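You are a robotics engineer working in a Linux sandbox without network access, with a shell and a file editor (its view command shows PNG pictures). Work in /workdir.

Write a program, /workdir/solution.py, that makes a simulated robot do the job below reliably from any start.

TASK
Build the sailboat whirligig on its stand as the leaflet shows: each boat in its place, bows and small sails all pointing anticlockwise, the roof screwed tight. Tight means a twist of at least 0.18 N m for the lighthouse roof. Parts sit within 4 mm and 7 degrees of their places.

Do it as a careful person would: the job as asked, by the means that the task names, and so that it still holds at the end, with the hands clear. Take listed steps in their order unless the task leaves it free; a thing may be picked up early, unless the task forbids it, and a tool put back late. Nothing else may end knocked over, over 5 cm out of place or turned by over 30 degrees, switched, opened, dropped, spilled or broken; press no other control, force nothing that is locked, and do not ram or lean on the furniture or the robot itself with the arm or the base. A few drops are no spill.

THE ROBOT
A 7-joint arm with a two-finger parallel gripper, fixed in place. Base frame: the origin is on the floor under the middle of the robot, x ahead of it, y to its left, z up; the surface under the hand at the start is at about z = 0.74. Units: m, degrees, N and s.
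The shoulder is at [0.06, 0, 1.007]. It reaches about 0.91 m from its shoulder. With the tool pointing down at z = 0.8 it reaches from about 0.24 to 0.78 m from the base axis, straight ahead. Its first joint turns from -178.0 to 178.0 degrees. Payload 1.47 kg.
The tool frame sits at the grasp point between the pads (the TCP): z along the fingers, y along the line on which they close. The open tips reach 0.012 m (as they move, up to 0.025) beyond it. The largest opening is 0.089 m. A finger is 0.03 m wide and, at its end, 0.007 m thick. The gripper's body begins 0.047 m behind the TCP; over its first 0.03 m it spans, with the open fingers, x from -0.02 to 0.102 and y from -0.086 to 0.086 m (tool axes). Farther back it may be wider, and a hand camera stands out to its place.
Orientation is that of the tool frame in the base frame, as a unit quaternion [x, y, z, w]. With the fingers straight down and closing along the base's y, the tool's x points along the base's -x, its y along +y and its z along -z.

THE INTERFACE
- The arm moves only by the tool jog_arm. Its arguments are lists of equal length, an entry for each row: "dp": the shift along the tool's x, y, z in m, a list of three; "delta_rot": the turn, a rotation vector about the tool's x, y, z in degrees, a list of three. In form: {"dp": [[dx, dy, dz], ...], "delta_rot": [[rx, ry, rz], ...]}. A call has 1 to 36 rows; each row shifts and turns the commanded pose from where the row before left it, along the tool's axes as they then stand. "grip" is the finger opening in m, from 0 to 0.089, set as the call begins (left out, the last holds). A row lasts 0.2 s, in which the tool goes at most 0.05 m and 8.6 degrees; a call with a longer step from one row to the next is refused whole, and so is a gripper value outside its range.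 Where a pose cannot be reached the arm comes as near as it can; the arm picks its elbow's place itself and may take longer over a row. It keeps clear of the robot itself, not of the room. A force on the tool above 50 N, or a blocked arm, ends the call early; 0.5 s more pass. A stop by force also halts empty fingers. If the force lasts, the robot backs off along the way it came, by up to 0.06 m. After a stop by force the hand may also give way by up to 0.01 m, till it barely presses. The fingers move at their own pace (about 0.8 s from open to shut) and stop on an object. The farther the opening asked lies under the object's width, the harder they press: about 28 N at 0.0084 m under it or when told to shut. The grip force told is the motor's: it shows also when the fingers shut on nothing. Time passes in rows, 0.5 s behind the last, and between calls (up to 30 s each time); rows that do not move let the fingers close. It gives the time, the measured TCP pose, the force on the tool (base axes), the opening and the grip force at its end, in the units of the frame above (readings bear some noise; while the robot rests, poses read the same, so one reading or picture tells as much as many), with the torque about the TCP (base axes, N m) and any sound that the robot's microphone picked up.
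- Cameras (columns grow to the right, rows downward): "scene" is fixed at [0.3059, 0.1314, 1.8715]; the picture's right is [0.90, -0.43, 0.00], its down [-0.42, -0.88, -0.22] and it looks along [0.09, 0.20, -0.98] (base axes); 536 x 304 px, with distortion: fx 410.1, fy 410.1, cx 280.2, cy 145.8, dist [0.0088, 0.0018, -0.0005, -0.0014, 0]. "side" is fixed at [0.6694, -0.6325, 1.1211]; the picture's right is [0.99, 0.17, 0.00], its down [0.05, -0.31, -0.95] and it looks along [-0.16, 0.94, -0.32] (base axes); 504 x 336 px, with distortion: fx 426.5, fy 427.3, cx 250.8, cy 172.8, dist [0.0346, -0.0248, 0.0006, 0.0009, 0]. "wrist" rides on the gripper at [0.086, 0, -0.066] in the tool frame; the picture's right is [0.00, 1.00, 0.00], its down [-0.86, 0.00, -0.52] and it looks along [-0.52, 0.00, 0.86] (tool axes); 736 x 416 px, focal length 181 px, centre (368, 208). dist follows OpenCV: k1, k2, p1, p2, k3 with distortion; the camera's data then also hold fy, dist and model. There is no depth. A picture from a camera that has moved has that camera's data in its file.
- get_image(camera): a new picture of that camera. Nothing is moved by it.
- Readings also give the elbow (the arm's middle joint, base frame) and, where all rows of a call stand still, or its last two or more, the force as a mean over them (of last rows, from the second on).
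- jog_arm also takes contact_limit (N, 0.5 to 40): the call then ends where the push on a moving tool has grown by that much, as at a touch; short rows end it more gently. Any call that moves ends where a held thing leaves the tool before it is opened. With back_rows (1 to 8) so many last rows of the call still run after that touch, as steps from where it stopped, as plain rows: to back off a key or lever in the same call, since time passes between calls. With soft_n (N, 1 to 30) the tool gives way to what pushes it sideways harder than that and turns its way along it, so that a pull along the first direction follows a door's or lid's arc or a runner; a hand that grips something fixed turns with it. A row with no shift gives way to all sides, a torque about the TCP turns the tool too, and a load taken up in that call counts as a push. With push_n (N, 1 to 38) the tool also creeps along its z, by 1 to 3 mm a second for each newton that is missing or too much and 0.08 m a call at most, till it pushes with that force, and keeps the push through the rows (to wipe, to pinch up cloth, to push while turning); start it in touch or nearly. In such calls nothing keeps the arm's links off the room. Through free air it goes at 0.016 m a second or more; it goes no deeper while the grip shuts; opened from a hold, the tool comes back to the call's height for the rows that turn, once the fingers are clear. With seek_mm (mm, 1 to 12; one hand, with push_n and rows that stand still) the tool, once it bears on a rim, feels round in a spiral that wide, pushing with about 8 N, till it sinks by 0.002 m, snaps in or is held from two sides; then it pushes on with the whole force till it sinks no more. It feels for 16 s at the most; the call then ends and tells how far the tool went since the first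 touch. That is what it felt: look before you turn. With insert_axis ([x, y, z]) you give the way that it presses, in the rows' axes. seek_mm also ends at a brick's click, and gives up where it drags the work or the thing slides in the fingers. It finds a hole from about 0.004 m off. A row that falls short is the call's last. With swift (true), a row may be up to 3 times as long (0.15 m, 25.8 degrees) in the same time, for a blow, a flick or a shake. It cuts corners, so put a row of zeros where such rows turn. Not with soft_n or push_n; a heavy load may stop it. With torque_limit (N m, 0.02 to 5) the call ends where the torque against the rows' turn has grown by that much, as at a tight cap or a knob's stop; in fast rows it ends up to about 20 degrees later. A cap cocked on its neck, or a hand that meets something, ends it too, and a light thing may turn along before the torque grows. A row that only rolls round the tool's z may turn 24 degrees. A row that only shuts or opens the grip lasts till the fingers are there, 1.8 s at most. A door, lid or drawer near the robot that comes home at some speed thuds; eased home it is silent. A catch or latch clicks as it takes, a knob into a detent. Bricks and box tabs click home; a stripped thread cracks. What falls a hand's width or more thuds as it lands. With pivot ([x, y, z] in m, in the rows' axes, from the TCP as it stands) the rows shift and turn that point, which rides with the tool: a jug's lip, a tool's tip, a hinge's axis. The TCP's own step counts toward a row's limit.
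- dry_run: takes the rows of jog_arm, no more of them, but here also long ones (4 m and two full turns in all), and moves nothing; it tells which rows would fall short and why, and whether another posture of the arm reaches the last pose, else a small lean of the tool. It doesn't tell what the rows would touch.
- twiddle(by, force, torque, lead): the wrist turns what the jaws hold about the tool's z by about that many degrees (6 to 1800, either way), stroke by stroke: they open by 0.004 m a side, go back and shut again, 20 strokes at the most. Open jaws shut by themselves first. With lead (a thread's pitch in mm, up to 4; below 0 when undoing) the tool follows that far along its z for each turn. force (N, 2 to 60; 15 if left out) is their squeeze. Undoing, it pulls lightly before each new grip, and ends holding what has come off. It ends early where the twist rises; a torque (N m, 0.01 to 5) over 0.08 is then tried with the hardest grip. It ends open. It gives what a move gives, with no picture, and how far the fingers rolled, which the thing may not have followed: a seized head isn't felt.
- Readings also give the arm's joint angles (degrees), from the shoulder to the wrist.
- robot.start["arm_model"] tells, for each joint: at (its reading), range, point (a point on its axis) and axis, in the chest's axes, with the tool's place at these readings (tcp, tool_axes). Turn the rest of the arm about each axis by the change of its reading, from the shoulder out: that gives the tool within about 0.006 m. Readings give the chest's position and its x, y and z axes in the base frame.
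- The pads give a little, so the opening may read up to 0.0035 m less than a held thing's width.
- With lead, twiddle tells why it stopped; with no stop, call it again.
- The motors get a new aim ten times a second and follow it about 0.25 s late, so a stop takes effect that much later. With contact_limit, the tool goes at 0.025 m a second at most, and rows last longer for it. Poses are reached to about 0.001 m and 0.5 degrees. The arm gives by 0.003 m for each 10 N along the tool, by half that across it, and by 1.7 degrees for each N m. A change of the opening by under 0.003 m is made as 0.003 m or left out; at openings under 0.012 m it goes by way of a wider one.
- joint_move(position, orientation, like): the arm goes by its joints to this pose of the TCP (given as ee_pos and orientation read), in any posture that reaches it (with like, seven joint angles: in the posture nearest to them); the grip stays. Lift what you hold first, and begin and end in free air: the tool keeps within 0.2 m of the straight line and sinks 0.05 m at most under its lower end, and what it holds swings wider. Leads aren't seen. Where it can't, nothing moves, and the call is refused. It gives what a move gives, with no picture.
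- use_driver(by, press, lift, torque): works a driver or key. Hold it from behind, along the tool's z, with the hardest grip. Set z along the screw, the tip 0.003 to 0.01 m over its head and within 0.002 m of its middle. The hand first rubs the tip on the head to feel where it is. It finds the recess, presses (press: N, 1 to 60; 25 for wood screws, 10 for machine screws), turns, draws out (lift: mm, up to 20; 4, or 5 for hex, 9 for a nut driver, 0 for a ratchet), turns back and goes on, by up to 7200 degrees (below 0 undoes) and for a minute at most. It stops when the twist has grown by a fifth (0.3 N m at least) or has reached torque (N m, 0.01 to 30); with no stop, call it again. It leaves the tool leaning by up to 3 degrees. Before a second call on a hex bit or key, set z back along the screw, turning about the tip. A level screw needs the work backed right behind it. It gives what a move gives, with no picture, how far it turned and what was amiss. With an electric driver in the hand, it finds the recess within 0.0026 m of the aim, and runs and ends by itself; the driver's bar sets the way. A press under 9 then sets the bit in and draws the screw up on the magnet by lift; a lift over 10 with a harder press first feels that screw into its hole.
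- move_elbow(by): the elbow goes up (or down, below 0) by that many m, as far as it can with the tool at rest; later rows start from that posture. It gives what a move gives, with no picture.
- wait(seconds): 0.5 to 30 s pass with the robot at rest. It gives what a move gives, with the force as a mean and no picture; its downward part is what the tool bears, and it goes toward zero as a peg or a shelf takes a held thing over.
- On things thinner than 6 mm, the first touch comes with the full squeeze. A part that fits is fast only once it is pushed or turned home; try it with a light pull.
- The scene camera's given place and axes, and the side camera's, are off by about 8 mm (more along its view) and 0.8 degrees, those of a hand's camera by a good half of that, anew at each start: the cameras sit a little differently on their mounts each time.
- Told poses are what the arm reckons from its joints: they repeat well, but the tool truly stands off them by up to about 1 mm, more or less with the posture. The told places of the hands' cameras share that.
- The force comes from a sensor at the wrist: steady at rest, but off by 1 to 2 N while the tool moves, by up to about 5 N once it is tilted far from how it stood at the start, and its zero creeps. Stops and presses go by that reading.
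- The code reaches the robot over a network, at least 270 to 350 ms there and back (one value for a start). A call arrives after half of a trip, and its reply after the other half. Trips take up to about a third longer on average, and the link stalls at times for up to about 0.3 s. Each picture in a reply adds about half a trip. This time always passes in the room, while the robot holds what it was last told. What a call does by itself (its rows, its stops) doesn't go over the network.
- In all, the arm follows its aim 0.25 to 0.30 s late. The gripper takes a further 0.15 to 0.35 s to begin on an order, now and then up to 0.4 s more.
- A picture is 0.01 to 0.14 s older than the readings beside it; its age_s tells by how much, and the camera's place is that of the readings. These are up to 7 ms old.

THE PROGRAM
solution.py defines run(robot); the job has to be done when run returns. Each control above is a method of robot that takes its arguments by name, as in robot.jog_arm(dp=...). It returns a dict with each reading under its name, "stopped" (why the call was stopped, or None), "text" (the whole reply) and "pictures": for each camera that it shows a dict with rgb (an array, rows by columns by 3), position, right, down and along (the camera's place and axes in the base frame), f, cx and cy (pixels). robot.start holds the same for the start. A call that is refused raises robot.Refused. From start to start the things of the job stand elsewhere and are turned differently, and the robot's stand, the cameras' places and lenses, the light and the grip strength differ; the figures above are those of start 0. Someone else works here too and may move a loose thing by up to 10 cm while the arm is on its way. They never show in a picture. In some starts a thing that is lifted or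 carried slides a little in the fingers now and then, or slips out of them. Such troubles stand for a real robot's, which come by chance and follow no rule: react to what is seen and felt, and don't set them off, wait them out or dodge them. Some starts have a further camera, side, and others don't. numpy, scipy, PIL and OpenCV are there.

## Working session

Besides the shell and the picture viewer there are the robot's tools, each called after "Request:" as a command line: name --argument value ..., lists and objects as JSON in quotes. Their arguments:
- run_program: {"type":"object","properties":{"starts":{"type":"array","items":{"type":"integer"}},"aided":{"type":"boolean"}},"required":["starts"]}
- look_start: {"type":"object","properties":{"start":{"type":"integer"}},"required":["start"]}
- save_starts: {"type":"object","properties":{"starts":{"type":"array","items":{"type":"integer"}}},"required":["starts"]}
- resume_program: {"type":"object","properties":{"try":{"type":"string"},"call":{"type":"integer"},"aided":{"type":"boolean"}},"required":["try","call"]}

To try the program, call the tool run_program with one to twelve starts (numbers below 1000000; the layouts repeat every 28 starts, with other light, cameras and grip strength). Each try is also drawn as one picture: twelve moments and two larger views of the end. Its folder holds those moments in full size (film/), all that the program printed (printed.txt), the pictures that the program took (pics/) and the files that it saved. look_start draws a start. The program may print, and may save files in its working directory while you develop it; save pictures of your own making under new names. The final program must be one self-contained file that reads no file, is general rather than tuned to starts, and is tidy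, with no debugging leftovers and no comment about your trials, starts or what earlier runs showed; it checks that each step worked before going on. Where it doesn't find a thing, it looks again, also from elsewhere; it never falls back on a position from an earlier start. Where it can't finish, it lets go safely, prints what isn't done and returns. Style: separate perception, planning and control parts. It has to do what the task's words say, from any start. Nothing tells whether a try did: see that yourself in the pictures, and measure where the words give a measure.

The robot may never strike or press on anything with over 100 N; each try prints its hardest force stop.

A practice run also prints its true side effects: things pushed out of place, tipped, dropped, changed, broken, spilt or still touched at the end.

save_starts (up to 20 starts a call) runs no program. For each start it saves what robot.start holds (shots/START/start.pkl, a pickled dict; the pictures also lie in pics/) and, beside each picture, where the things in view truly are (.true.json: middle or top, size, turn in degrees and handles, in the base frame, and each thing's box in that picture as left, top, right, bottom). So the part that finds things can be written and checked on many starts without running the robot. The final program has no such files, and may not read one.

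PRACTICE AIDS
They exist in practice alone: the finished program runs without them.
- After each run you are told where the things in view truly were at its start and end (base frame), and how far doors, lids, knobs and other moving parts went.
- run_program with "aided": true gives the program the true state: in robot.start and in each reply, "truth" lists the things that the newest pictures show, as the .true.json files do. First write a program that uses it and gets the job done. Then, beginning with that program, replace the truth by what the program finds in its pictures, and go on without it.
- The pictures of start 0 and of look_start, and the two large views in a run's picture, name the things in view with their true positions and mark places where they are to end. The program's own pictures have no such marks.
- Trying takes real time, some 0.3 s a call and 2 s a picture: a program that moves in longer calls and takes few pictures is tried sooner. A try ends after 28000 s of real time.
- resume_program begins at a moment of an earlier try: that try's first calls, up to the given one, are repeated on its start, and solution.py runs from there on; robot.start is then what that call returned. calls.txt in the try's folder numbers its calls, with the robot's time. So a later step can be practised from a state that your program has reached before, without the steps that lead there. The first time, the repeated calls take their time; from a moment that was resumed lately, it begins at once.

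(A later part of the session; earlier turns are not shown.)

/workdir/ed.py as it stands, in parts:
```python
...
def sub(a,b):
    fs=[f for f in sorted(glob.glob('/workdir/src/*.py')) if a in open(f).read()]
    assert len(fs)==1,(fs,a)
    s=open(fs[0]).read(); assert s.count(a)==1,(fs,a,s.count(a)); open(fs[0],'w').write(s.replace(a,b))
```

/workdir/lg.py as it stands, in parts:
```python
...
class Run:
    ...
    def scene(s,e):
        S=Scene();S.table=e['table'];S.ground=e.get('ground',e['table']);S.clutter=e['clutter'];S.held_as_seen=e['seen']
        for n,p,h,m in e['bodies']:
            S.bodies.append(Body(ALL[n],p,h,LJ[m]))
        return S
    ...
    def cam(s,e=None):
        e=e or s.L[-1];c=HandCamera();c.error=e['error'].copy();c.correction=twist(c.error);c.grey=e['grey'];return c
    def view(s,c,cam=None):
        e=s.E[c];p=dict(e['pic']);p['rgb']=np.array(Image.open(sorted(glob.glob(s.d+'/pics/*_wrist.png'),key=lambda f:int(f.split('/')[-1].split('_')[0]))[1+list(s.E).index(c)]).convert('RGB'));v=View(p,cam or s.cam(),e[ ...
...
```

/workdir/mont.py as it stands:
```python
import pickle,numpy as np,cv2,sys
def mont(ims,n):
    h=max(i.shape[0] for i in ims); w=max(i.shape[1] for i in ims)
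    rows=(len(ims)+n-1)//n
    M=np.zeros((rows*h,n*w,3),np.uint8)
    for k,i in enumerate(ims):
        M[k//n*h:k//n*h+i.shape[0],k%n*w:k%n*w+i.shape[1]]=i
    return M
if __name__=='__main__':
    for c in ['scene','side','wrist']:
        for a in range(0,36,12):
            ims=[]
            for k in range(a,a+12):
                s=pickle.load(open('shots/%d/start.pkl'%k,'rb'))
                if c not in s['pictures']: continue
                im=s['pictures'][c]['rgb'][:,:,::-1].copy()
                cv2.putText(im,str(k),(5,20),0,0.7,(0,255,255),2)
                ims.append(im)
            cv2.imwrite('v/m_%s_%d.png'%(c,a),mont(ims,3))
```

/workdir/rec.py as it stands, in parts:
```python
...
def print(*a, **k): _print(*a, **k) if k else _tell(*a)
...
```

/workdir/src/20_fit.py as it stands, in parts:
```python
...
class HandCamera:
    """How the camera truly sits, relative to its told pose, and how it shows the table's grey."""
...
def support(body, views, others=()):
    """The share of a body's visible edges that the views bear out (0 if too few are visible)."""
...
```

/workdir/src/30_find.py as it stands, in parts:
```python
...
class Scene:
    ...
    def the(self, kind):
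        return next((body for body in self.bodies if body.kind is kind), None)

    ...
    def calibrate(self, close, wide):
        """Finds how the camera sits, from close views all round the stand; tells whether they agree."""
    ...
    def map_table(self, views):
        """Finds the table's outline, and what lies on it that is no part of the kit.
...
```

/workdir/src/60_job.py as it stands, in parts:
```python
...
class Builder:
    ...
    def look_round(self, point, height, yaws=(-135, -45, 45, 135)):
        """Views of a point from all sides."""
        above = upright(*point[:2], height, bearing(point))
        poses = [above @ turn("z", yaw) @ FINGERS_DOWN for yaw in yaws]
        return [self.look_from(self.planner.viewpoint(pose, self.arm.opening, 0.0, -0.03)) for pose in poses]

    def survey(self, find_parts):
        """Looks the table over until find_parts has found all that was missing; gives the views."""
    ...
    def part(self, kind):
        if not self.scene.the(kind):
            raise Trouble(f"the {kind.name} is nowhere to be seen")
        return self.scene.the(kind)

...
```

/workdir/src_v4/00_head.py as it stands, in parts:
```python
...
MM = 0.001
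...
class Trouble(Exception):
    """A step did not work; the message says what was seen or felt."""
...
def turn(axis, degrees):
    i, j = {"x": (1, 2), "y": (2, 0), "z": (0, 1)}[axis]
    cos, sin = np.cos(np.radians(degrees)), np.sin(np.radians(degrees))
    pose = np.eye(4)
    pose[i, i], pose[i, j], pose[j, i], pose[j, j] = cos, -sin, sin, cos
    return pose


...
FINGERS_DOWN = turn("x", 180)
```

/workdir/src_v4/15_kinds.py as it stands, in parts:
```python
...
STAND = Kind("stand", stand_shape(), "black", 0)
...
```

```bash
cd /workdir; export OMP_NUM_THREADS=1 OPENBLAS_NUM_THREADS=1; ls runs | tr '\n' ' ' | cut -c1-2500; echo; cat dv.py | head -20; cat > cs.py <<'E'
from lg import *
for d in sorted(glob.glob('runs/0[123]*')):
    if not os.path.exists(d+'/log.pkl'): continue
    try: R=Run(d[5:])
    except Exception as e: continue
    cs=[c for c,e in R.E.items() if 'get_bearings' in e['stack'] and ('look_round' in e['stack'])]
    if not cs: continue
    e=next(e for e in R.L if e['call']>cs[-1]); S=R.scene(e); cam=R.cam(e)
    try: sup=[support(S.the(STAND),[R.view(c,cam)],S.bodies) for c in cs[-4:]]
    except Exception as x: print(d,x); continue
    print(d[5:],len(cs),np.round(sup,2),np.round(np.degrees(cam.error[:3]),2),np.round(cam.error[3:]/MM,1))
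E
python3 cs.py 2>&1 | cut -c1-150 | tail -70
```

```text
003_start9 004_start0 005_start9 006_start15 007_start15 008_start15 009_start15 010_start15 011_start15 012_start15 014_start3 015_start22 016_start0 016_start11 016_start14 016_start2 016_start20 016_start9 017_start22 018_start22 019_start0 019_start11 019_start14 019_start9 020_start1 020_start2 020_start3 020_start4 020_start5 020_start6 021_start12 021_start4 022_start10 022_start13 022_start17 022_start18 022_start21 022_start24 022_start6 022_start7 023_start12 023_start14 023_start19 023_start2 023_start26 023_start4 024_start13 024_start16 024_start23 024_start25 024_start27 024_start8 025_start30 025_start34 025_start39 025_start42 026_start30 027_start30 028_start39 028_start42 028_start45 028_start47 029_start56 029_start57 029_start58 029_start59 029_start60 029_start61 030_start60 031_start60 032_start60 033_start62 033_start63 033_start64 033_start65 033_start66 033_start67 

import glob,pickle,cv2,numpy as np
for f in sorted(glob.glob('/workdir/src/*.py')): exec(compile(open(f).read(),f,'exec'))
from mont import mont
def load(run): return pickle.load(open(glob.glob('/workdir/runs/%s*/log.pkl'%run)[0],'rb'))
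def mkviews(L,cam): 
    V=[]
    for p in L:
        v=View(p,cam,p['reading']['gripper_width']);v.rgb=p['rgb'];v.tag=p['tag'];V.append(v)
    return V
def overlay(v,bodies,others=(),z=4,size=None,pad=12):
    E=[v.edges_of(b,list(bodies)+list(others)) for b in bodies];px=np.vstack([e[1] for e in E])
    if len(px)==0: return np.zeros((50,50,3),np.uint8)
    lo=np.maximum(px.min(0)-pad,0).astype(int);hi=np.minimum(px.max(0)+pad,v.size).astype(int)
    if size: z=size/max(hi-lo)
    im=cv2.resize(np.ascontiguousarray(v.rgb[lo[1]:hi[1],lo[0]:hi[0],::-1]),None,fx=z,fy=z,interpolation=cv2.INTER_CUBIC)
    for p in px: cv2.circle(im,tuple(np.round(((p-lo+0.5)*z-0.5)*4).astype(int)),4,(255,0,255),-1,cv2.LINE_AA,2)
    return im
def label(im,t): 
    im=np.ascontiguousarray(im);cv2.putText(im,t,(3,14),0,0.5,(0,0,0),3);cv2.putText(im,t,(3,14),0,0.5,(0,255,255),1);return im
np.set_printoptions(suppress=True,precision=4,linewidth=200)
021_start12 4 [0.81 0.75 0.8  0.79] [-0.58  0.13 -0.03] [-0.5 -0.3  3.7]
021_start4 4 [0.8  0.83 0.83 0.8 ] [-0.33  0.09 -0.01] [-0.5 -5.3  5.2]
022_start10 4 [0.86 0.83 0.8  0.83] [0.19 0.28 0.3 ] [ 1.   2.5 -4.7]
022_start13 4 [0.88 0.84 0.84 0.86] [0.05 0.24 0.34] [-5.2  1.8 -3.9]
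022_start18 8 [0.3  0.18 0.16 0.14] [-0.43  0.17  0.04] [ 1.8 -2.   0.7]
022_start21 4 [0.73 0.74 0.7  0.72] [ 0.3  -0.13 -0.04] [-1.5 -4.5  3.1]
022_start24 4 [0.84 0.82 0.81 0.82] [0.42 0.05 0.13] [ 1.7 -1.3  1.3]
022_start6 4 [0.86 0.84 0.81 0.84] [-0.07  0.09 -0.19] [1.7 0.2 8.9]
022_start7 4 [0.76 0.74 0.71 0.79] [-0.02 -0.35 -0.07] [-1.  -5.4 -2.1]
023_start12 4 [0.78 0.8  0.8  0.81] [-0.57  0.1   0.04] [-0.4 -0.3  3.7]
023_start14 4 [0.83 0.85 0.84 0.8 ] [-0.47 -0.02  0.06] [0.3 1.7 2.1]
023_start19 4 [0.77 0.81 0.8  0.83] [ 0.05 -0.07  0.05] [-1.8  4.4  1.8]
023_start2 4 [0.76 0.77 0.83 0.8 ] [ 0.33 -0.21 -0.01] [ 0.7  1.3 -3.2]
023_start26 4 [0.88 0.84 0.82 0.85] [ 0.36 -0.12 -0.24] [ 3.3  0.9 -9. ]
023_start4 4 [0.8  0.83 0.8  0.79] [-0.33  0.17 -0.08] [-0.9 -5.3  5.2]
024_start13 4 [0.88 0.85 0.83 0.86] [0.04 0.24 0.34] [-5.2  1.6 -4. ]
024_start16 4 [0.82 0.79 0.77 0.78] [0.36 0.2  0.19] [-0.8 -1.4  1.3]
024_start23 4 [0.83 0.86 0.86 0.82] [ 0.07 -0.34 -0.3 ] [ 0.7 -2.1  2. ]
024_start25 4 [0.83 0.78 0.8  0.81] [-0.52 -0.41 -0.25] [-0.8  2.1 -3.4]
024_start27 4 [0.81 0.81 0.74 0.82] [0.03 0.28 0.29] [-3.2 -0.1  9. ]
024_start8 4 [0.72 0.71 0.71 0.71] [ 0.14 -0.18 -0.23] [ 1.  -1.8  6.3]
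025_start30 4 [0.8  0.8  0.82 0.83] [ 0.12 -0.18  0.15] [-4.3 -1.3 -3.4]
025_start34 4 [0.78 0.82 0.81 0.73] [ 0.16 -0.43 -0.31] [ 1.5 -0.   5. ]
025_start39 4 [0.84 0.83 0.89 0.83] [-0.13 -0.6  -0.25] [-2.6 -4.   4.5]
025_start42 4 [0.79 0.8  0.77 0.67] [ 0.11  0.04 -0.01] [ 0.8 -2.3  3.7]
028_start39 4 [0.85 0.86 0.87 0.79] [-0.11 -0.57 -0.32] [-2.7 -3.9  4.7]
028_start42 4 [0.79 0.82 0.8  0.71] [0.15 0.07 0.  ] [ 0.5 -2.2  3.5]
028_start45 4 [0.86 0.83 0.86 0.81] [-0.41 -0.05 -0.06] [0.1 0.  2.5]
028_start47 4 [0.83 0.83 0.84 0.84] [-0.14 -0.08 -0.16] [ 3.7 -1.2 -7.9]
029_start56 4 [0.85 0.82 0.8  0.81] [-0.31 -0.04 -0.11] [ 2.3  0.6 -1.8]
029_start57 4 [0.82 0.8  0.83 0.82] [0.28 0.26 0.3 ] [-0.3 -2.3  2.8]
029_start58 4 [0.84 0.82 0.86 0.83] [0.25 0.06 0.05] [-0.   2.6  4.7]
029_start59 4 [0.83 0.83 0.81 0.82] [-0.25  0.03  0.  ] [1.8 1.6 6.2]
029_start60 4 [0.79 0.8  0.81 0.72] [-0.4   0.19 -0.12] [ 0.4 -0.4  8. ]
029_start61 4 [0.72 0.79 0.79 0.81] [ 0.13  0.07 -0.15] [3.4 3.3 3.2]
033_start62 8 [0.08 0.15 0.11 0.15] [-0.23 -0.07  0.12] [-1.   1.5  3. ]
033_start63 4 [0.86 0.82 0.85 0.83] [-0.02  0.21  0.  ] [  2.   -0.9 -11.6]
033_start64 4 [0.83 0.82 0.79 0.83] [ 0.39  0.05 -0.13] [ 3.9 -4.  -0.8]
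033_start65 4 [0.76 0.7  0.75 0.78] [-0.09  0.04 -0.05] [-0.9  4.4 -0.9]
033_start66 4 [0.81 0.82 0.84 0.85] [0.3  0.1  0.02] [ 2.8 -0.6  5.6]
033_start67 4 [0.84 0.84 0.82 0.83] [ 0.13  0.23 -0.04] [ 4.  -1.3  0.7]
```

```bash
cd /workdir; export OMP_NUM_THREADS=1 OPENBLAS_NUM_THREADS=1; cat ed.py; python3 - <<'E'
from ed import sub
sub('''        self.scene.bodies.clear()
        views = self.survey(self.scene.take_stock)
        stand = self.part(STAND)
        for yaws in ((-135, -45, 45, 135), (150, 60, -30, -120)):
            if self.scene.calibrate(self.look_round(stand.middle, 0.945, yaws), views):
                break
        self.scene.map_table(views)
''','''        self.scene.bodies.clear()
        self.arm.camera = HandCamera()
        views = self.survey(self.scene.take_stock)
        if not self.scene.calibrate(self.look_round(self.part(STAND).middle, 0.945), views):
            raise Trouble("the stand isn't where it was")
        self.scene.map_table(views)
''')
sub('''    def look_round(self, point, height, yaws=(-135, -45, 45, 135)):''','''    def look_round(self, point, height):''')
sub('''        poses = [above @ turn("z", yaw) @ FINGERS_DOWN for yaw in yaws]
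        return [self.look_from''','''        poses = [above @ turn("z", yaw) @ FINGERS_DOWN for yaw in (-135, -45, 45, 135)]
        return [self.look_from''')
E
grep -n "look_round" src/*.py | cut -c1-150; cat src/45_plan.py
```

```text
import glob
def sub(a,b):
    fs=[f for f in sorted(glob.glob('/workdir/src/*.py')) if a in open(f).read()]
    assert len(fs)==1,(fs,a)
    s=open(fs[0]).read(); assert s.count(a)==1,(fs,a,s.count(a)); open(fs[0],'w').write(s.replace(a,b))
src/60_job.py:72:    def look_round(self, point, height):
src/60_job.py:95:        if not self.scene.calibrate(self.look_round(self.part(STAND).middle, 0.945), views):
src/60_job.py:104:            found = self.scene.make_out(kind, point, self.look_round(point, point[2] + 0.11))
src/60_job.py:305:            height = measure(self.look_round(body.middle, body.middle[2] + 0.11))
src/60_job.py:384:        self.scene.review(self.look_round(self.part(STAND).middle, 1.0))


def wrist_turn(tool):
    return wrap(untilted_heading(tool) - bearing(tool[:3, 3]))


def arc(start, end):
    """Poses from start to end that swing round the shoulder and never wind the wrist up."""
    def numbers(tool):
        direction = bearing(tool[:3, 3])
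        return np.r_[direction, radius(tool[:3, 3]), tool[2, 3], wrist_turn(tool), lean_of(turn("z", -direction) @ tool)]

    first, change = numbers(start), numbers(end) - numbers(start)
    length = np.linalg.norm([np.radians(change[0]) * 0.6, change[1], change[2]])
    count = int(max(length / 0.04, (abs(change[3]) + np.degrees(np.linalg.norm(change[4:]))) / 12)) + 1
    return [polar(*row[:3]) @ twist(np.r_[row[4:], 0, 0, 0]) @ turn("z", row[3]) @ FINGERS_DOWN
            for row in first + np.linspace(0, 1, count + 1)[1:, None] * change]


def box_distance(boxes, pose, points, far=0.04):
    """The distance from boxes (given in the frame pose) to the nearest of the points, far at most."""
    local = apply(inverse(pose), points)
    local = local[((local > boxes[:, 0].min(0) - far) & (local < boxes[:, 1].max(0) + far)).all(1)]
    outside = np.maximum(np.maximum(boxes[:, None, 0] - local, local - boxes[:, None, 1]), 0)
    return np.sqrt(np.einsum("ijk,ijk->ij", outside, outside).min(initial=far ** 2))


def lowest_point(boxes, pose):
    return pose[2, 3] + (boxes * pose[2, :3]).min(1).sum(1).min()


def hand_on(frame, width, tilt):
    """The tool's pose for a grip, leaning by tilt; the tips' low corner then takes the grip's place."""
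    half_finger, angle = 15 * MM, np.radians(tilt)
    ahead = 0.85 * half_finger * np.cos(angle) * np.clip(tilt / 30, -1, 1)
    return (frame @ shift(ahead, 0, half_finger * abs(np.sin(angle))) @ turn("y", -tilt)
            @ FINGERS_DOWN @ shift(z=-fingertip(width)))


def room_below(grip, pose):
    """For a part at a pose: how far past the grip's point the tips can go before they meet the table."""
    return apply(pose, grip.point)[2] - TABLE_Z - 0.7 * MM - (grip.width / 2 + 14 * MM) * abs(pose[2, :3] @ grip.axis)


def grip_frame(grip, pose):
    """For a part at a pose: a frame in it with y along the grip, z upward and its origin where the tips go."""
    ahead = unit(np.cross(grip.axis, pose[2, :3]))
    axes = np.column_stack([ahead, grip.axis, np.cross(ahead, grip.axis)])
    return make_pose(axes, grip.point) @ shift(z=-min(grip.depth, room_below(grip, pose)))


def lean_cost(degrees):
    return abs(degrees) / 30 + (degrees / 35) ** 2


def release_pose(kind, hold, width):
    """How a held part is let go over the origin: as near to upright as the hand allows, or a sail flat."""
    axis = unit(np.cross(UP, hold[:3, 2]) + 1e-6 * hold[:3, 1])
    by_its_edges = abs(hold[0, 1]) > 0.7
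    for lean in np.radians(range(0, 180, 5) if kind is not SAIL else (90, 0) if by_its_edges else (0, 90)):
        pose = twist(np.r_[lean * axis, 0, 0, 0])
        pose = shift(*-apply(pose, kind.shape.middle)[:2], -kind.shape.bottom(pose)) @ pose
        fall = max(0.7 * MM - lowest_point(hand_boxes(width + 10 * MM), pose @ hold), 0)
        if tilt_of(pose @ hold) > 124 and fall < 0.02:
            break
    return shift(z=fall) @ pose


@dataclass
class Grasp:
    """How a part is taken up: by which grip, the tool's pose, and the opening on the way in."""
    cost: float = np.inf
    grip: Grip = None
    tool: np.ndarray = None
    opening: float = 0.0


def cheaper(first, second):
    return second if second.cost < first.cost else first


class Planner:
    """Chooses grasps, places and routes that the arm can reach and that touch nothing."""

    HOVER = 0.06
    WIDEST = 0.088
    WRIST_LIMIT = 160
    TILTS = (0, 10, -10, 20, -20, 28, -28, 35, -35, 42, 48, 55)

    def __init__(self, kinematics, scene):
        self.kinematics, self.scene = kinematics, scene

    def obstacles(self, *ignored):
        standing = [body for body in self.scene.without(*ignored) if not body.held]
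        return np.vstack([self.scene.clutter] + [body.skin for body in standing])

    def clearance(self, tool, opening, points, held=None):
        """The room round the hand, the forearm and what is held; -1 if the pose can't be had."""
        boxes = hand_boxes(opening)
        room = box_distance(boxes, tool, points)
        if held:
            slides = (0.0, SAIL_SLIDE) if held.kind is SAIL else (0.0,)
            room = min(room, *(held.shape.distance(tool @ shift(z=slide) @ held.pose, points) for slide in slides))
        if room < MM or lowest_point(boxes, tool) < TABLE_Z + 0.5 * MM:
            return -1.0
        angles = self.kinematics.solve(tool)
        if angles is None:
            return -1.0
        forearm = self.kinematics.forearm(angles)
        return min(room, cdist(points[points[:, 2] > forearm[:, 2].min() - 0.1], forearm).min(initial=1.0) - 0.06)

    def access(self, tool, opening, points, rises):
        """What it costs to bring the hand straight down to a pose; infinite if it can't be done."""
        room = np.inf
        for rise in rises:
            room = min(room, self.clearance(shift(z=rise) @ tool, opening, points))
            if room < 1.5 * MM:
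                return np.inf
        roll, bend, spin = self.kinematics.solve(shift(z=rises[0]) @ tool)[4:]
        if abs(spin) > self.WRIST_LIMIT:
            return np.inf
        strain = (max(abs(roll) - 70, 0) + max(10 - bend, 0)) / 12
        return strain + max(0.0, 8 - room / MM) / 2 + abs(wrist_turn(tool)) / 150

    def cheapest(self, tools, cost_of):
        """The tool pose of least cost, trying those first that turn the wrist least."""
        best = np.inf, None
        for tool in sorted(tools, key=lambda tool: abs(wrist_turn(tool))):
            if abs(wrist_turn(tool)) / 150 >= best[0]:
                break
            best = min(best, (cost_of(tool), tool), key=itemgetter(0))
        return best

    def holds(self, body, grips):
        """The ways to hold a part as it lies, cheapest first: cost, grip and the tool in the part's frame."""
        found = []
        level = [grip for grip in grips if abs(body.pose[2, :3] @ grip.axis) < 0.4
                 and not (grip.deep and room_below(grip, body.pose) < grip.depth - MM)]
        for grip, tilt in product(level, self.TILTS):
            if abs(tilt) <= grip.tilt:
                for yaw in (0, 180) if len(lookalikes(body)) < 3 else (0,):
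                    hold = hand_on(grip_frame(grip, body.pose) @ turn("z", yaw), grip.width, tilt)
                    if box_distance(hand_boxes(grip.width + 10 * MM), hold, body.shape.skin) > 1.5 * MM:
                        cost = grip.cost + lean_cost(tilt) + lean_cost(180 - tilt_of(hold)) + 0.3 * (tilt < 0)
                        found.append((cost, grip, hold))
        return sorted(found, key=itemgetter(0))

    def grasp(self, body, grip, hold):
        """The best way in to a part with a given hold, with the jaws as wide as there is room for."""
        best, points = Grasp(), self.obstacles()
        for spare, least_cost in ((18 * MM, 0), (10 * MM, 1.5), (5 * MM, 2.7)):
            opening = min(grip.width + spare, self.WIDEST)
            if least_cost < best.cost:
                cost, tool = self.cheapest([pose @ hold for pose in lookalikes(body)],
                                           lambda tool: self.access(tool, opening, points, (0, self.HOVER, 0.03)))
                best = cheaper(best, Grasp(cost, grip, tool, opening))
        return best

    def best_grasp(self, body, grips, further_cost=lambda grip, hold: 0.0, slant=180):
        """The best grasp of a part that leans by slant at most, counting what it costs afterwards; or None."""
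        best = Grasp()
        for cost, grip, hold in self.holds(body, grips):
            if cost < best.cost:
                cost += further_cost(grip, hold) if 179 - tilt_of(hold) < slant else np.inf
            if cost < best.cost:
                grasp = self.grasp(body, grip, hold)
                grasp.cost += cost
                best = cheaper(best, grasp)
        return best if best.grip else None

    def placing(self, poses, depth, hold, width, points):
        """The best of the tool poses that bring a held part down to one of the poses."""
        rises = max(depth - 0.04, 0), max(depth + 0.025, self.HOVER)
        return self.cheapest([pose @ hold for pose in poses],
                             lambda tool: self.access(tool, width + 10 * MM, points, rises))

    def way_out(self, body):
        """The shift away from the stand after which a part can be lifted straight up; mostly nil."""
        points, outward = self.obstacles(body), unit((body.middle - self.scene.the(STAND).middle) * (1, 1, 0))
        for step in np.arange(0, 0.2, 0.02)[:, None] * outward:
            poses = [shift(*step + rise * UP) @ body.pose for rise in (0.025, 0.045, self.HOVER)]
            if min(body.shape.distance(pose, points) for pose in poses) > MM:
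                return step
        return np.zeros(3)

    def fitting(self, body, joint):
        """The best grasp for lifting a part straight up and fitting it at a joint, or None."""
        if self.way_out(body).any():
            return None
        points, seats = self.obstacles(body), self.scene.seats(joint)
        return self.best_grasp(body, [grip for grip in body.kind.grips if not grip.makeshift],
                               lambda grip, hold: self.placing(seats, joint.depth, hold, grip.width, points)[0],
                               body.kind.slant)

    def parking(self, body):
        """The best grasp for bringing a part to where it is easier to take up, or None.

        A sail goes into the rack, or else is laid across it; other parts end nearer to upright.
        """
        def further_cost(grip, hold):
            tilt = tilt_of(release_pose(body.kind, hold, grip.width))
            return tilt / 5 + (0 if tilt < max(tilt_of(body.pose) - 50, 30) else 20)

        racking = (self.fitting(body, joint) for joint in self.free_slots() if body.kind is SAIL)
        return next(filter(None, racking), None) or self.best_grasp(body, body.kind.grips, further_cost)

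    def dragging(self, body):
        """For a part that no grasp gets at: where the shut tips press on it and where they drag it to; or None."""
        points, skin, start = self.obstacles(body), body.skin, body.pose

        def gain(step):
            rooms = [body.shape.distance(shift(*share * step) @ start, points, 0.1) for share in (0.2, 0.5, 1)]
            body.pose = shift(*step) @ start
            goal, freed = body.middle, min(rooms) > 0 and bool(self.best_grasp(body, body.kind.grips))
            body.pose = start
            offshore = max(0.04 - inland(self.scene.ground, goal), 0)
            return np.dot(rooms, (5, 2, 1)) + 0.3 * freed - abs(radius(goal) - 0.5) - 5 * offshore

        steps = sorted((length * turn("z", yaw)[:3, 0] for length, yaw in product((0.06, 0.11), range(0, 360, 30))),
                       key=gain, reverse=True)
        spots = np.random.default_rng(0).choice(skin, 12)
        tops = [max(skin[near], key=itemgetter(2)) for near in cdist(spots[:, :2], skin[:, :2]) < 0.015]
        tops.sort(key=lambda top: np.linalg.norm(top - skin.mean(0)))
        for step, tilt, top, yaw in product(steps[:8], (0, 20, 35, 48), tops, (0, 45, -45, 90, -90, 135, -135, 180)):
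            tool = hand_on(upright(*top, bearing(top) + yaw), 0.0, tilt)
            if all(self.clearance(shift(*share * step + rise * UP) @ tool, 0.0, points) > 5 * MM
                   for rise, share in product((0, 0.03, self.HOVER), (0, 0.5, 1))):
                return tool, step
        return None

    def squaring(self, body):
        """The best grasp for squaring a part on its seat, or None."""
        return self.best_grasp(body, [grip for grip in body.kind.grips if grip.axis[2] == 0])

    def free_spot(self, width, near):
        """The tool's pose for putting the held part on bare table, in easy reach and clear of the whirligig."""
        body, points, stand = self.scene.held, self.obstacles(), self.scene.the(STAND)
        hold, corners = inverse(body.pose), body.shape.boxes.reshape(-1, 3)
        rest = release_pose(body.kind, hold, width)
        spots = [polar(direction, distance, TABLE_Z)
                 for direction, distance in product(range(-70, 110, 5), np.arange(0.36, 0.65, 0.04))]
        spots = sorted((spot for spot in spots if inland(self.scene.ground, spot[:2, 3]) > 0.03),
                       key=lambda spot: gap(spot, near))
        yaws = range(0, 360, 15)
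        if (body.kind in HULLS and tilt_of(rest) < 20) or (body.kind is not SAIL and tilt_of(rest) > 45):
            # Laid crosswise, it can be taken either way round afterwards.
            yaws = [yaw for yaw in yaws if 45 <= (yaw + untilted_heading(rest @ hold)) % 180 <= 135]
        for (sweep, room, choices), spot in product(((0.21, 0.03, 4), (0.21, 0.01, 1), (0.0, 0.01, 1)), spots):
            poses = [pose for pose in (spot @ turn("z", yaw) @ rest for yaw in yaws)
                     if gap(spot, stand.pose) > sweep + body.shape.extent / 2
                     and min(inland(self.scene.table, point) for point in apply(pose, corners)) > room
                     and body.shape.distance(pose, points) > room]
            tool = self.placing(poses, 0.035, hold, width, points)[1] if len(poses) >= choices else None
            if tool is not None:
                return tool
        return None

    def perch(self, width):
        """The tool's pose for laying the held sail across the rack, or None.

        Its flag is too thin to be gripped on the table. Jutting out over the rack's edge, it can be.
        """
        rack, hold = self.scene.the(RACK), inverse(self.scene.held.pose)
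        rest, others, points = release_pose(SAIL, hold, width), self.obstacles(rack), self.obstacles()
        best = np.inf, None
        for x, yaw in product(np.linspace(-0.105, 0.105, 7), range(0, 360, 15)):
            sail = Body(SAIL, rack.pose @ upright(x, 0, RACK_TOP - TABLE_Z, yaw) @ rest)
            if tilt_of(rest) > 45 and SAIL.shape.distance(sail.pose, others) > 0.01:
                cost = self.access(sail.pose @ hold, width + 10 * MM, points, (0, self.HOVER))
                if cost < best[0] and (grasp := self.best_grasp(sail, [FLAG_GRIP], slant=SAIL.slant)):
                    best = min(best, (cost + grasp.cost, sail.pose @ hold), key=itemgetter(0))
        return best[1]

    def free_slots(self):
        """The joints of the rack that hold no sail, the nearest to the robot first."""
        free = [joint for joint in RACK_JOINTS if not self.scene.at(joint)]
        return sorted(free, key=lambda joint: radius(self.scene.seat(joint)[:3, 3]))

    def free_slot(self, width):
        """A joint of the rack to which the held sail can be brought, or None."""
        hold, points = inverse(self.scene.held.pose), self.obstacles()
        return next((joint for joint in self.free_slots() if 179 - tilt_of(hold) < SAIL.slant
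                     and self.placing(self.scene.seats(joint), joint.depth, hold, width, points)[0] < np.inf), None)

    def cross_heading(self):
        """The heading for the teal arm that keeps the pegs in reach and the boats clear of other things."""
        stand = self.scene.the(STAND)
        skins = [body.skin for body in self.scene.without(stand) if body.kind not in (BRASS_DISC, TEAL_ARM)]
        boat = np.vstack([np.linspace((0, 0, 0), (140, 0, 0), 15), np.linspace((122, -45, 0), (122, 67, 0), 12)]) * MM

        def cost(yaw):
            boats = [apply(upright(*stand.pose[:3, 3], yaw + quarter), boat) for quarter in range(0, 360, 90)]
            reach = np.array([radius(points[-5]) for points in boats])
            total = (np.maximum(np.maximum(reach - 0.67, 0.31 - reach), 0) ** 2).sum() / 0.03 ** 2
            for skin in skins:
                away = cdist(np.vstack(boats)[:, :2], skin[:, :2]).min()
                total += max(0, 1 - away / 0.06) * (10 if skin[:, 2].max() > TABLE_Z + 0.06 else 1)
            return total

        return min(bearing(stand.pose[:3, 3]) + np.arange(-45, 45, 5), key=cost)

    def in_the_way(self):
        """The parts that lie where they couldn't be taken up once the cross is on."""
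        stand, blocked = self.scene.the(STAND), []
        poses = {body: body.pose for body in self.scene.bodies}
        for yaw in (-4, 4):
            stand.pose = poses[stand] @ turn("z", yaw)
            for joint in ROD_JOINTS + HULL_JOINTS:
                if body := self.scene.the(joint.kind):
                    near = gap(body.pose, stand.pose) < 0.2 + body.shape.extent
                    if near and joint not in ROD_JOINTS[:2] and body not in blocked and not self.fitting(body, joint):
                        blocked.append(body)
                    body.pose = self.scene.seat(joint)
            for body, pose in poses.items():
                body.pose = pose
        return blocked

    def next_sail(self, joints):
        """The joint and the sail to bring together next: the hardest pair of the easiest pairing."""
        sails, no_way = self.scene.spare_sails(), 100
        grasps = [[self.fitting(sail, joint) for joint in joints] for sail in sails]
        costs = np.array([[grasp.cost if grasp else no_way for grasp in row] for row in grasps])
        row, column = max(zip(*linear_sum_assignment(costs)), key=lambda pair: costs[pair] % no_way)
        return joints[column], sails[row]

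    def viewpoint(self, tool, opening, aside, back=0.03):
        """A free pose near the given one, set aside and back so that the camera sees past the fingers."""
        points = self.obstacles()
        for rise, share in product((0.025, 0.055, 0.09, 0.13, 0.18, 0.24), (1, 0)):
            poses = [self.within_reach(shift(z=rise) @ tool @ shift(-share * back, side)) for side in (aside, -aside)]
            rooms = [self.clearance(pose, opening, points, self.scene.held) for pose in poses]
            if max(rooms) > 8 * MM:
                break
        return poses[np.argmax(rooms)]

    def clear_height(self, tool, opening, room):
        """How far above a pose the hand first has so much room round it."""
        boxes, points = hand_boxes(opening), self.obstacles()
        return next((rise for rise in np.arange(0, 0.2, MM)
                     if box_distance(boxes, shift(z=rise) @ tool, points) > room), 0.2)

    def within_reach(self, tool):
        """The pose itself, or the nearest one at that height that the arm reaches."""
        wrist = apply(tool, (0, 0, -0.2))
        inward = unit((SHOULDER - wrist) * (1, 1, 0)) * np.sign(radius(wrist) - 0.42)
        for step in np.arange(0, 0.6, 0.01):
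            if self.kinematics.solve(shift(*step * inward) @ tool) is not None:
                return shift(*step * inward) @ tool
        return tool

    def climb(self, tool, height):
        """Poses that lead up to a height, as straight as the arm's reach allows."""
        count = int(np.ceil(max(height - tool[2, 3], 0) / 0.03))
        return [self.within_reach(shift(z=rise) @ tool) for rise in np.linspace(0, height - tool[2, 3], count + 1)[1:]]

    def route(self, start, end, opening):
        """Poses that lead from start to end: up, round and down, no higher than is needed; or None."""
        points, held = self.obstacles(), self.scene.held

        def room(poses):
            return min((self.clearance(tool, opening, points, held) for tool in poses), default=1.0)

        best, wanted = (-np.inf, None), min(0.025, abs(room([start])) - MM, room([end]) - MM)
        for height in np.arange(max(start[2, 3], end[2, 3]), 1.2, 0.025):
            up, down = [start] + self.climb(start, height), self.climb(end, height)[::-1] + [end]
            over = [self.within_reach(tool) for tool in arc(up[-1], down[0])[:-1]]
            spare = min(room(over[1:-1]) - 0.025, room(up[1:] + over[:1] + over[-1:] + down) - wanted)
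            best = max(best, (spare, up[1:] + up[-1:] + over + down[:1] + down), key=itemgetter(0))
            if spare >= 0:
                break
        return best[1] if best[0] > -0.5 and wanted > 0 else None
```

```bash
cd /workdir; export OMP_NUM_THREADS=1 OPENBLAS_NUM_THREADS=1; awk '$1>=225 && $1<=290' runs/033_start66/trace.txt | cut -c1-190 | head -50; sed -n 1,30p src/40_kin.py | head -70
```

```text
 227  703.8    true held red boat hull [-0.4 -0.4  0.1] 0
 227  703.8  sight stand True [0.1 0.7 0. ] [ 0.  0. -0.] 0.52 0.63
 227  703.8  closely teal arm [0.1 0.1 0. ] [ 0.  0. -0.] 0.91
 227  703.8  held True [ 0.1 -0.4  0. ] [0. 0. 0.] free [0.1 0.1 0.4] [-0.4  0.  -0. ] 0.89 [16 33  3 86 -2 60 79]
 229  710.4  down taps 1 [-0.1] F [-0.1, 0.5, -0.7]
 229  710.4  let go [ 0.2  0.1 -0.1] [-0.  -0.2 -0.1] F [-0.1, 0.5, -0.7]
 233  715.8  sight stand True [ 0.2  0.2 -0. ] [0. 0. 0.] 0.65 0.60
 233  715.8  mounted red hull -0.2 yaw 30.8
 236  723.9  sight blue hull True [-0.2 -0.8  0. ] [0.  0.  0.3] 0.89 0.89
 239  729.9  sight blue hull True [-0.2  0.1  0. ] [ 0.   0.  -0.1] 0.84 0.82
 241  732.8  seize blue hull True off [ 0.4 -0.5  0.2] [ 0.3 -0.2  0.3] bias [-1.1 -0.5  1.1] [ 0.5 -0.5  0. ] w 0.036 tilt 28 [-20  13 -10 135  -2  60  -6]
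 244  744.3    true held blue boat hull [-0. -0.  0.] 0
 244  744.3  sight stand True [-0.  -0.1  0. ] [0.  0.  0.1] 0.22 0.52
 244  744.3  closely white arm [-0.1  0.   0. ] [0. 0. 0.] 0.88
 244  744.3  held True [-0.  -0.2  0. ] [0. 0. 0.] free [-0.2 -0.2  0.2] [-0.1  0.3 -0. ] 0.84 [-12 -10  35 144  30  18 146]
 246  751.4  down taps 1 [0.4] F [0.0, 0.6, -0.9]
 246  751.4  let go [-0.4 -0.5  0.4] [-0.  -0.2 -0.2] F [0.0, 0.6, -0.9]
 251  769.6  sight stand True [ 0.1 -0.1  0. ] [ 0.   0.  -0.2] 0.44 0.48
 251  769.6  mounted blue hull -0.2 yaw 30.7
 252  772.2 Trouble: there is no clear way for the hand.
 253  782.1   . wait None [  55  -12  -26  153  -26   11 -157] 0.054 [0.4321, 0.2436, 0.8969]
 256  795.5   . joint_move None [ 32 -10  -1 101   0  89   0] 0.054 [0.4244, 0.2102, 1.1303]
 279  850.5  mounted red hull 0.1 yaw 30.8
 279  850.5  mounted blue hull -0.3 yaw 30.8
 279  850.5  mounted sail 0.5 yaw 30.8
 279  850.5  mounted sail 0.5 yaw 30.8
 279  850.5  mounted sail 0.6 yaw 30.8
 279  850.5  mounted sail 1.1 yaw 30.8
 282  865.3  sight orange hull True [-1.  -0.9  0. ] [0. 0. 0.] 0.86 0.93
 285  871.0  sight orange hull True [0.1 0.2 0. ] [ 0.   0.  -0.3] 0.87 0.83
 287  874.1  seize orange hull True off [0.6 0.1 0.5] [-0.1  0.   0.3] bias [-0.6 -0.2  0.8] [ 0.1 -0.3  0. ] w 0.036 tilt 0 [ -3   9 -18 144   6  28 -66]
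 290  883.4    true held orange boat hull [-0.1  0.1  0.2] 0
 290  883.4  sight stand True [-0.4 -0.7  0. ] [ 0.  0. -0.] 0.48 0.60
 290  883.4  closely teal arm [0.3 0.2 0. ] [ 0.  0. -0.] 0.92
 290  883.4  held True [ 0.2 -0.3  0. ] [0. 0. 0.] free [ 0.1 -0.2  0. ] [0.2 0.1 0. ] 0.91 [ -5 -22  11 155   6  47  61]


# ======================================================================================
# Planning
# ======================================================================================

class Kinematics:
    """The arm's joints, from the model that the robot gives at the start."""

    LOW = np.array([-170, -40, -60, 40, -110, -90, -172])
    HIGH = np.array([170, 110, 60, 166, 110, 170, 172])
    EASE = np.array([1, 1, 0.15, 1, 1, 1, 1])

    def __init__(self, start):
        model = start["arm_model"]
        chest = make_pose(np.array(start["chest axes"]).T, start["chest position"])
        self.zero = np.array(model["at"])
        self.points = apply(chest, model["point"])
        self.axes = unit(np.array(model["axis"]) @ chest[:3, :3].T)
        tool_axes = Rotation.from_matrix(np.array(model["tool_axes"]).T).as_matrix()
        self.tool = chest @ make_pose(tool_axes, model["tcp"])

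    def forward(self, angles):
        """The tool's pose, and a point and the direction of each joint's axis."""
        turns = Rotation.from_rotvec(self.axes * np.radians(angles - self.zero)[:, None]).as_matrix()
        moved, points, axes = np.eye(4), [], []
        for point, axis, rotation in zip(self.points, self.axes, turns):
            points.append(apply(moved, point))
            axes.append(moved[:3, :3] @ axis)
            moved = moved @ make_pose(rotation, point - rotation @ point)
```

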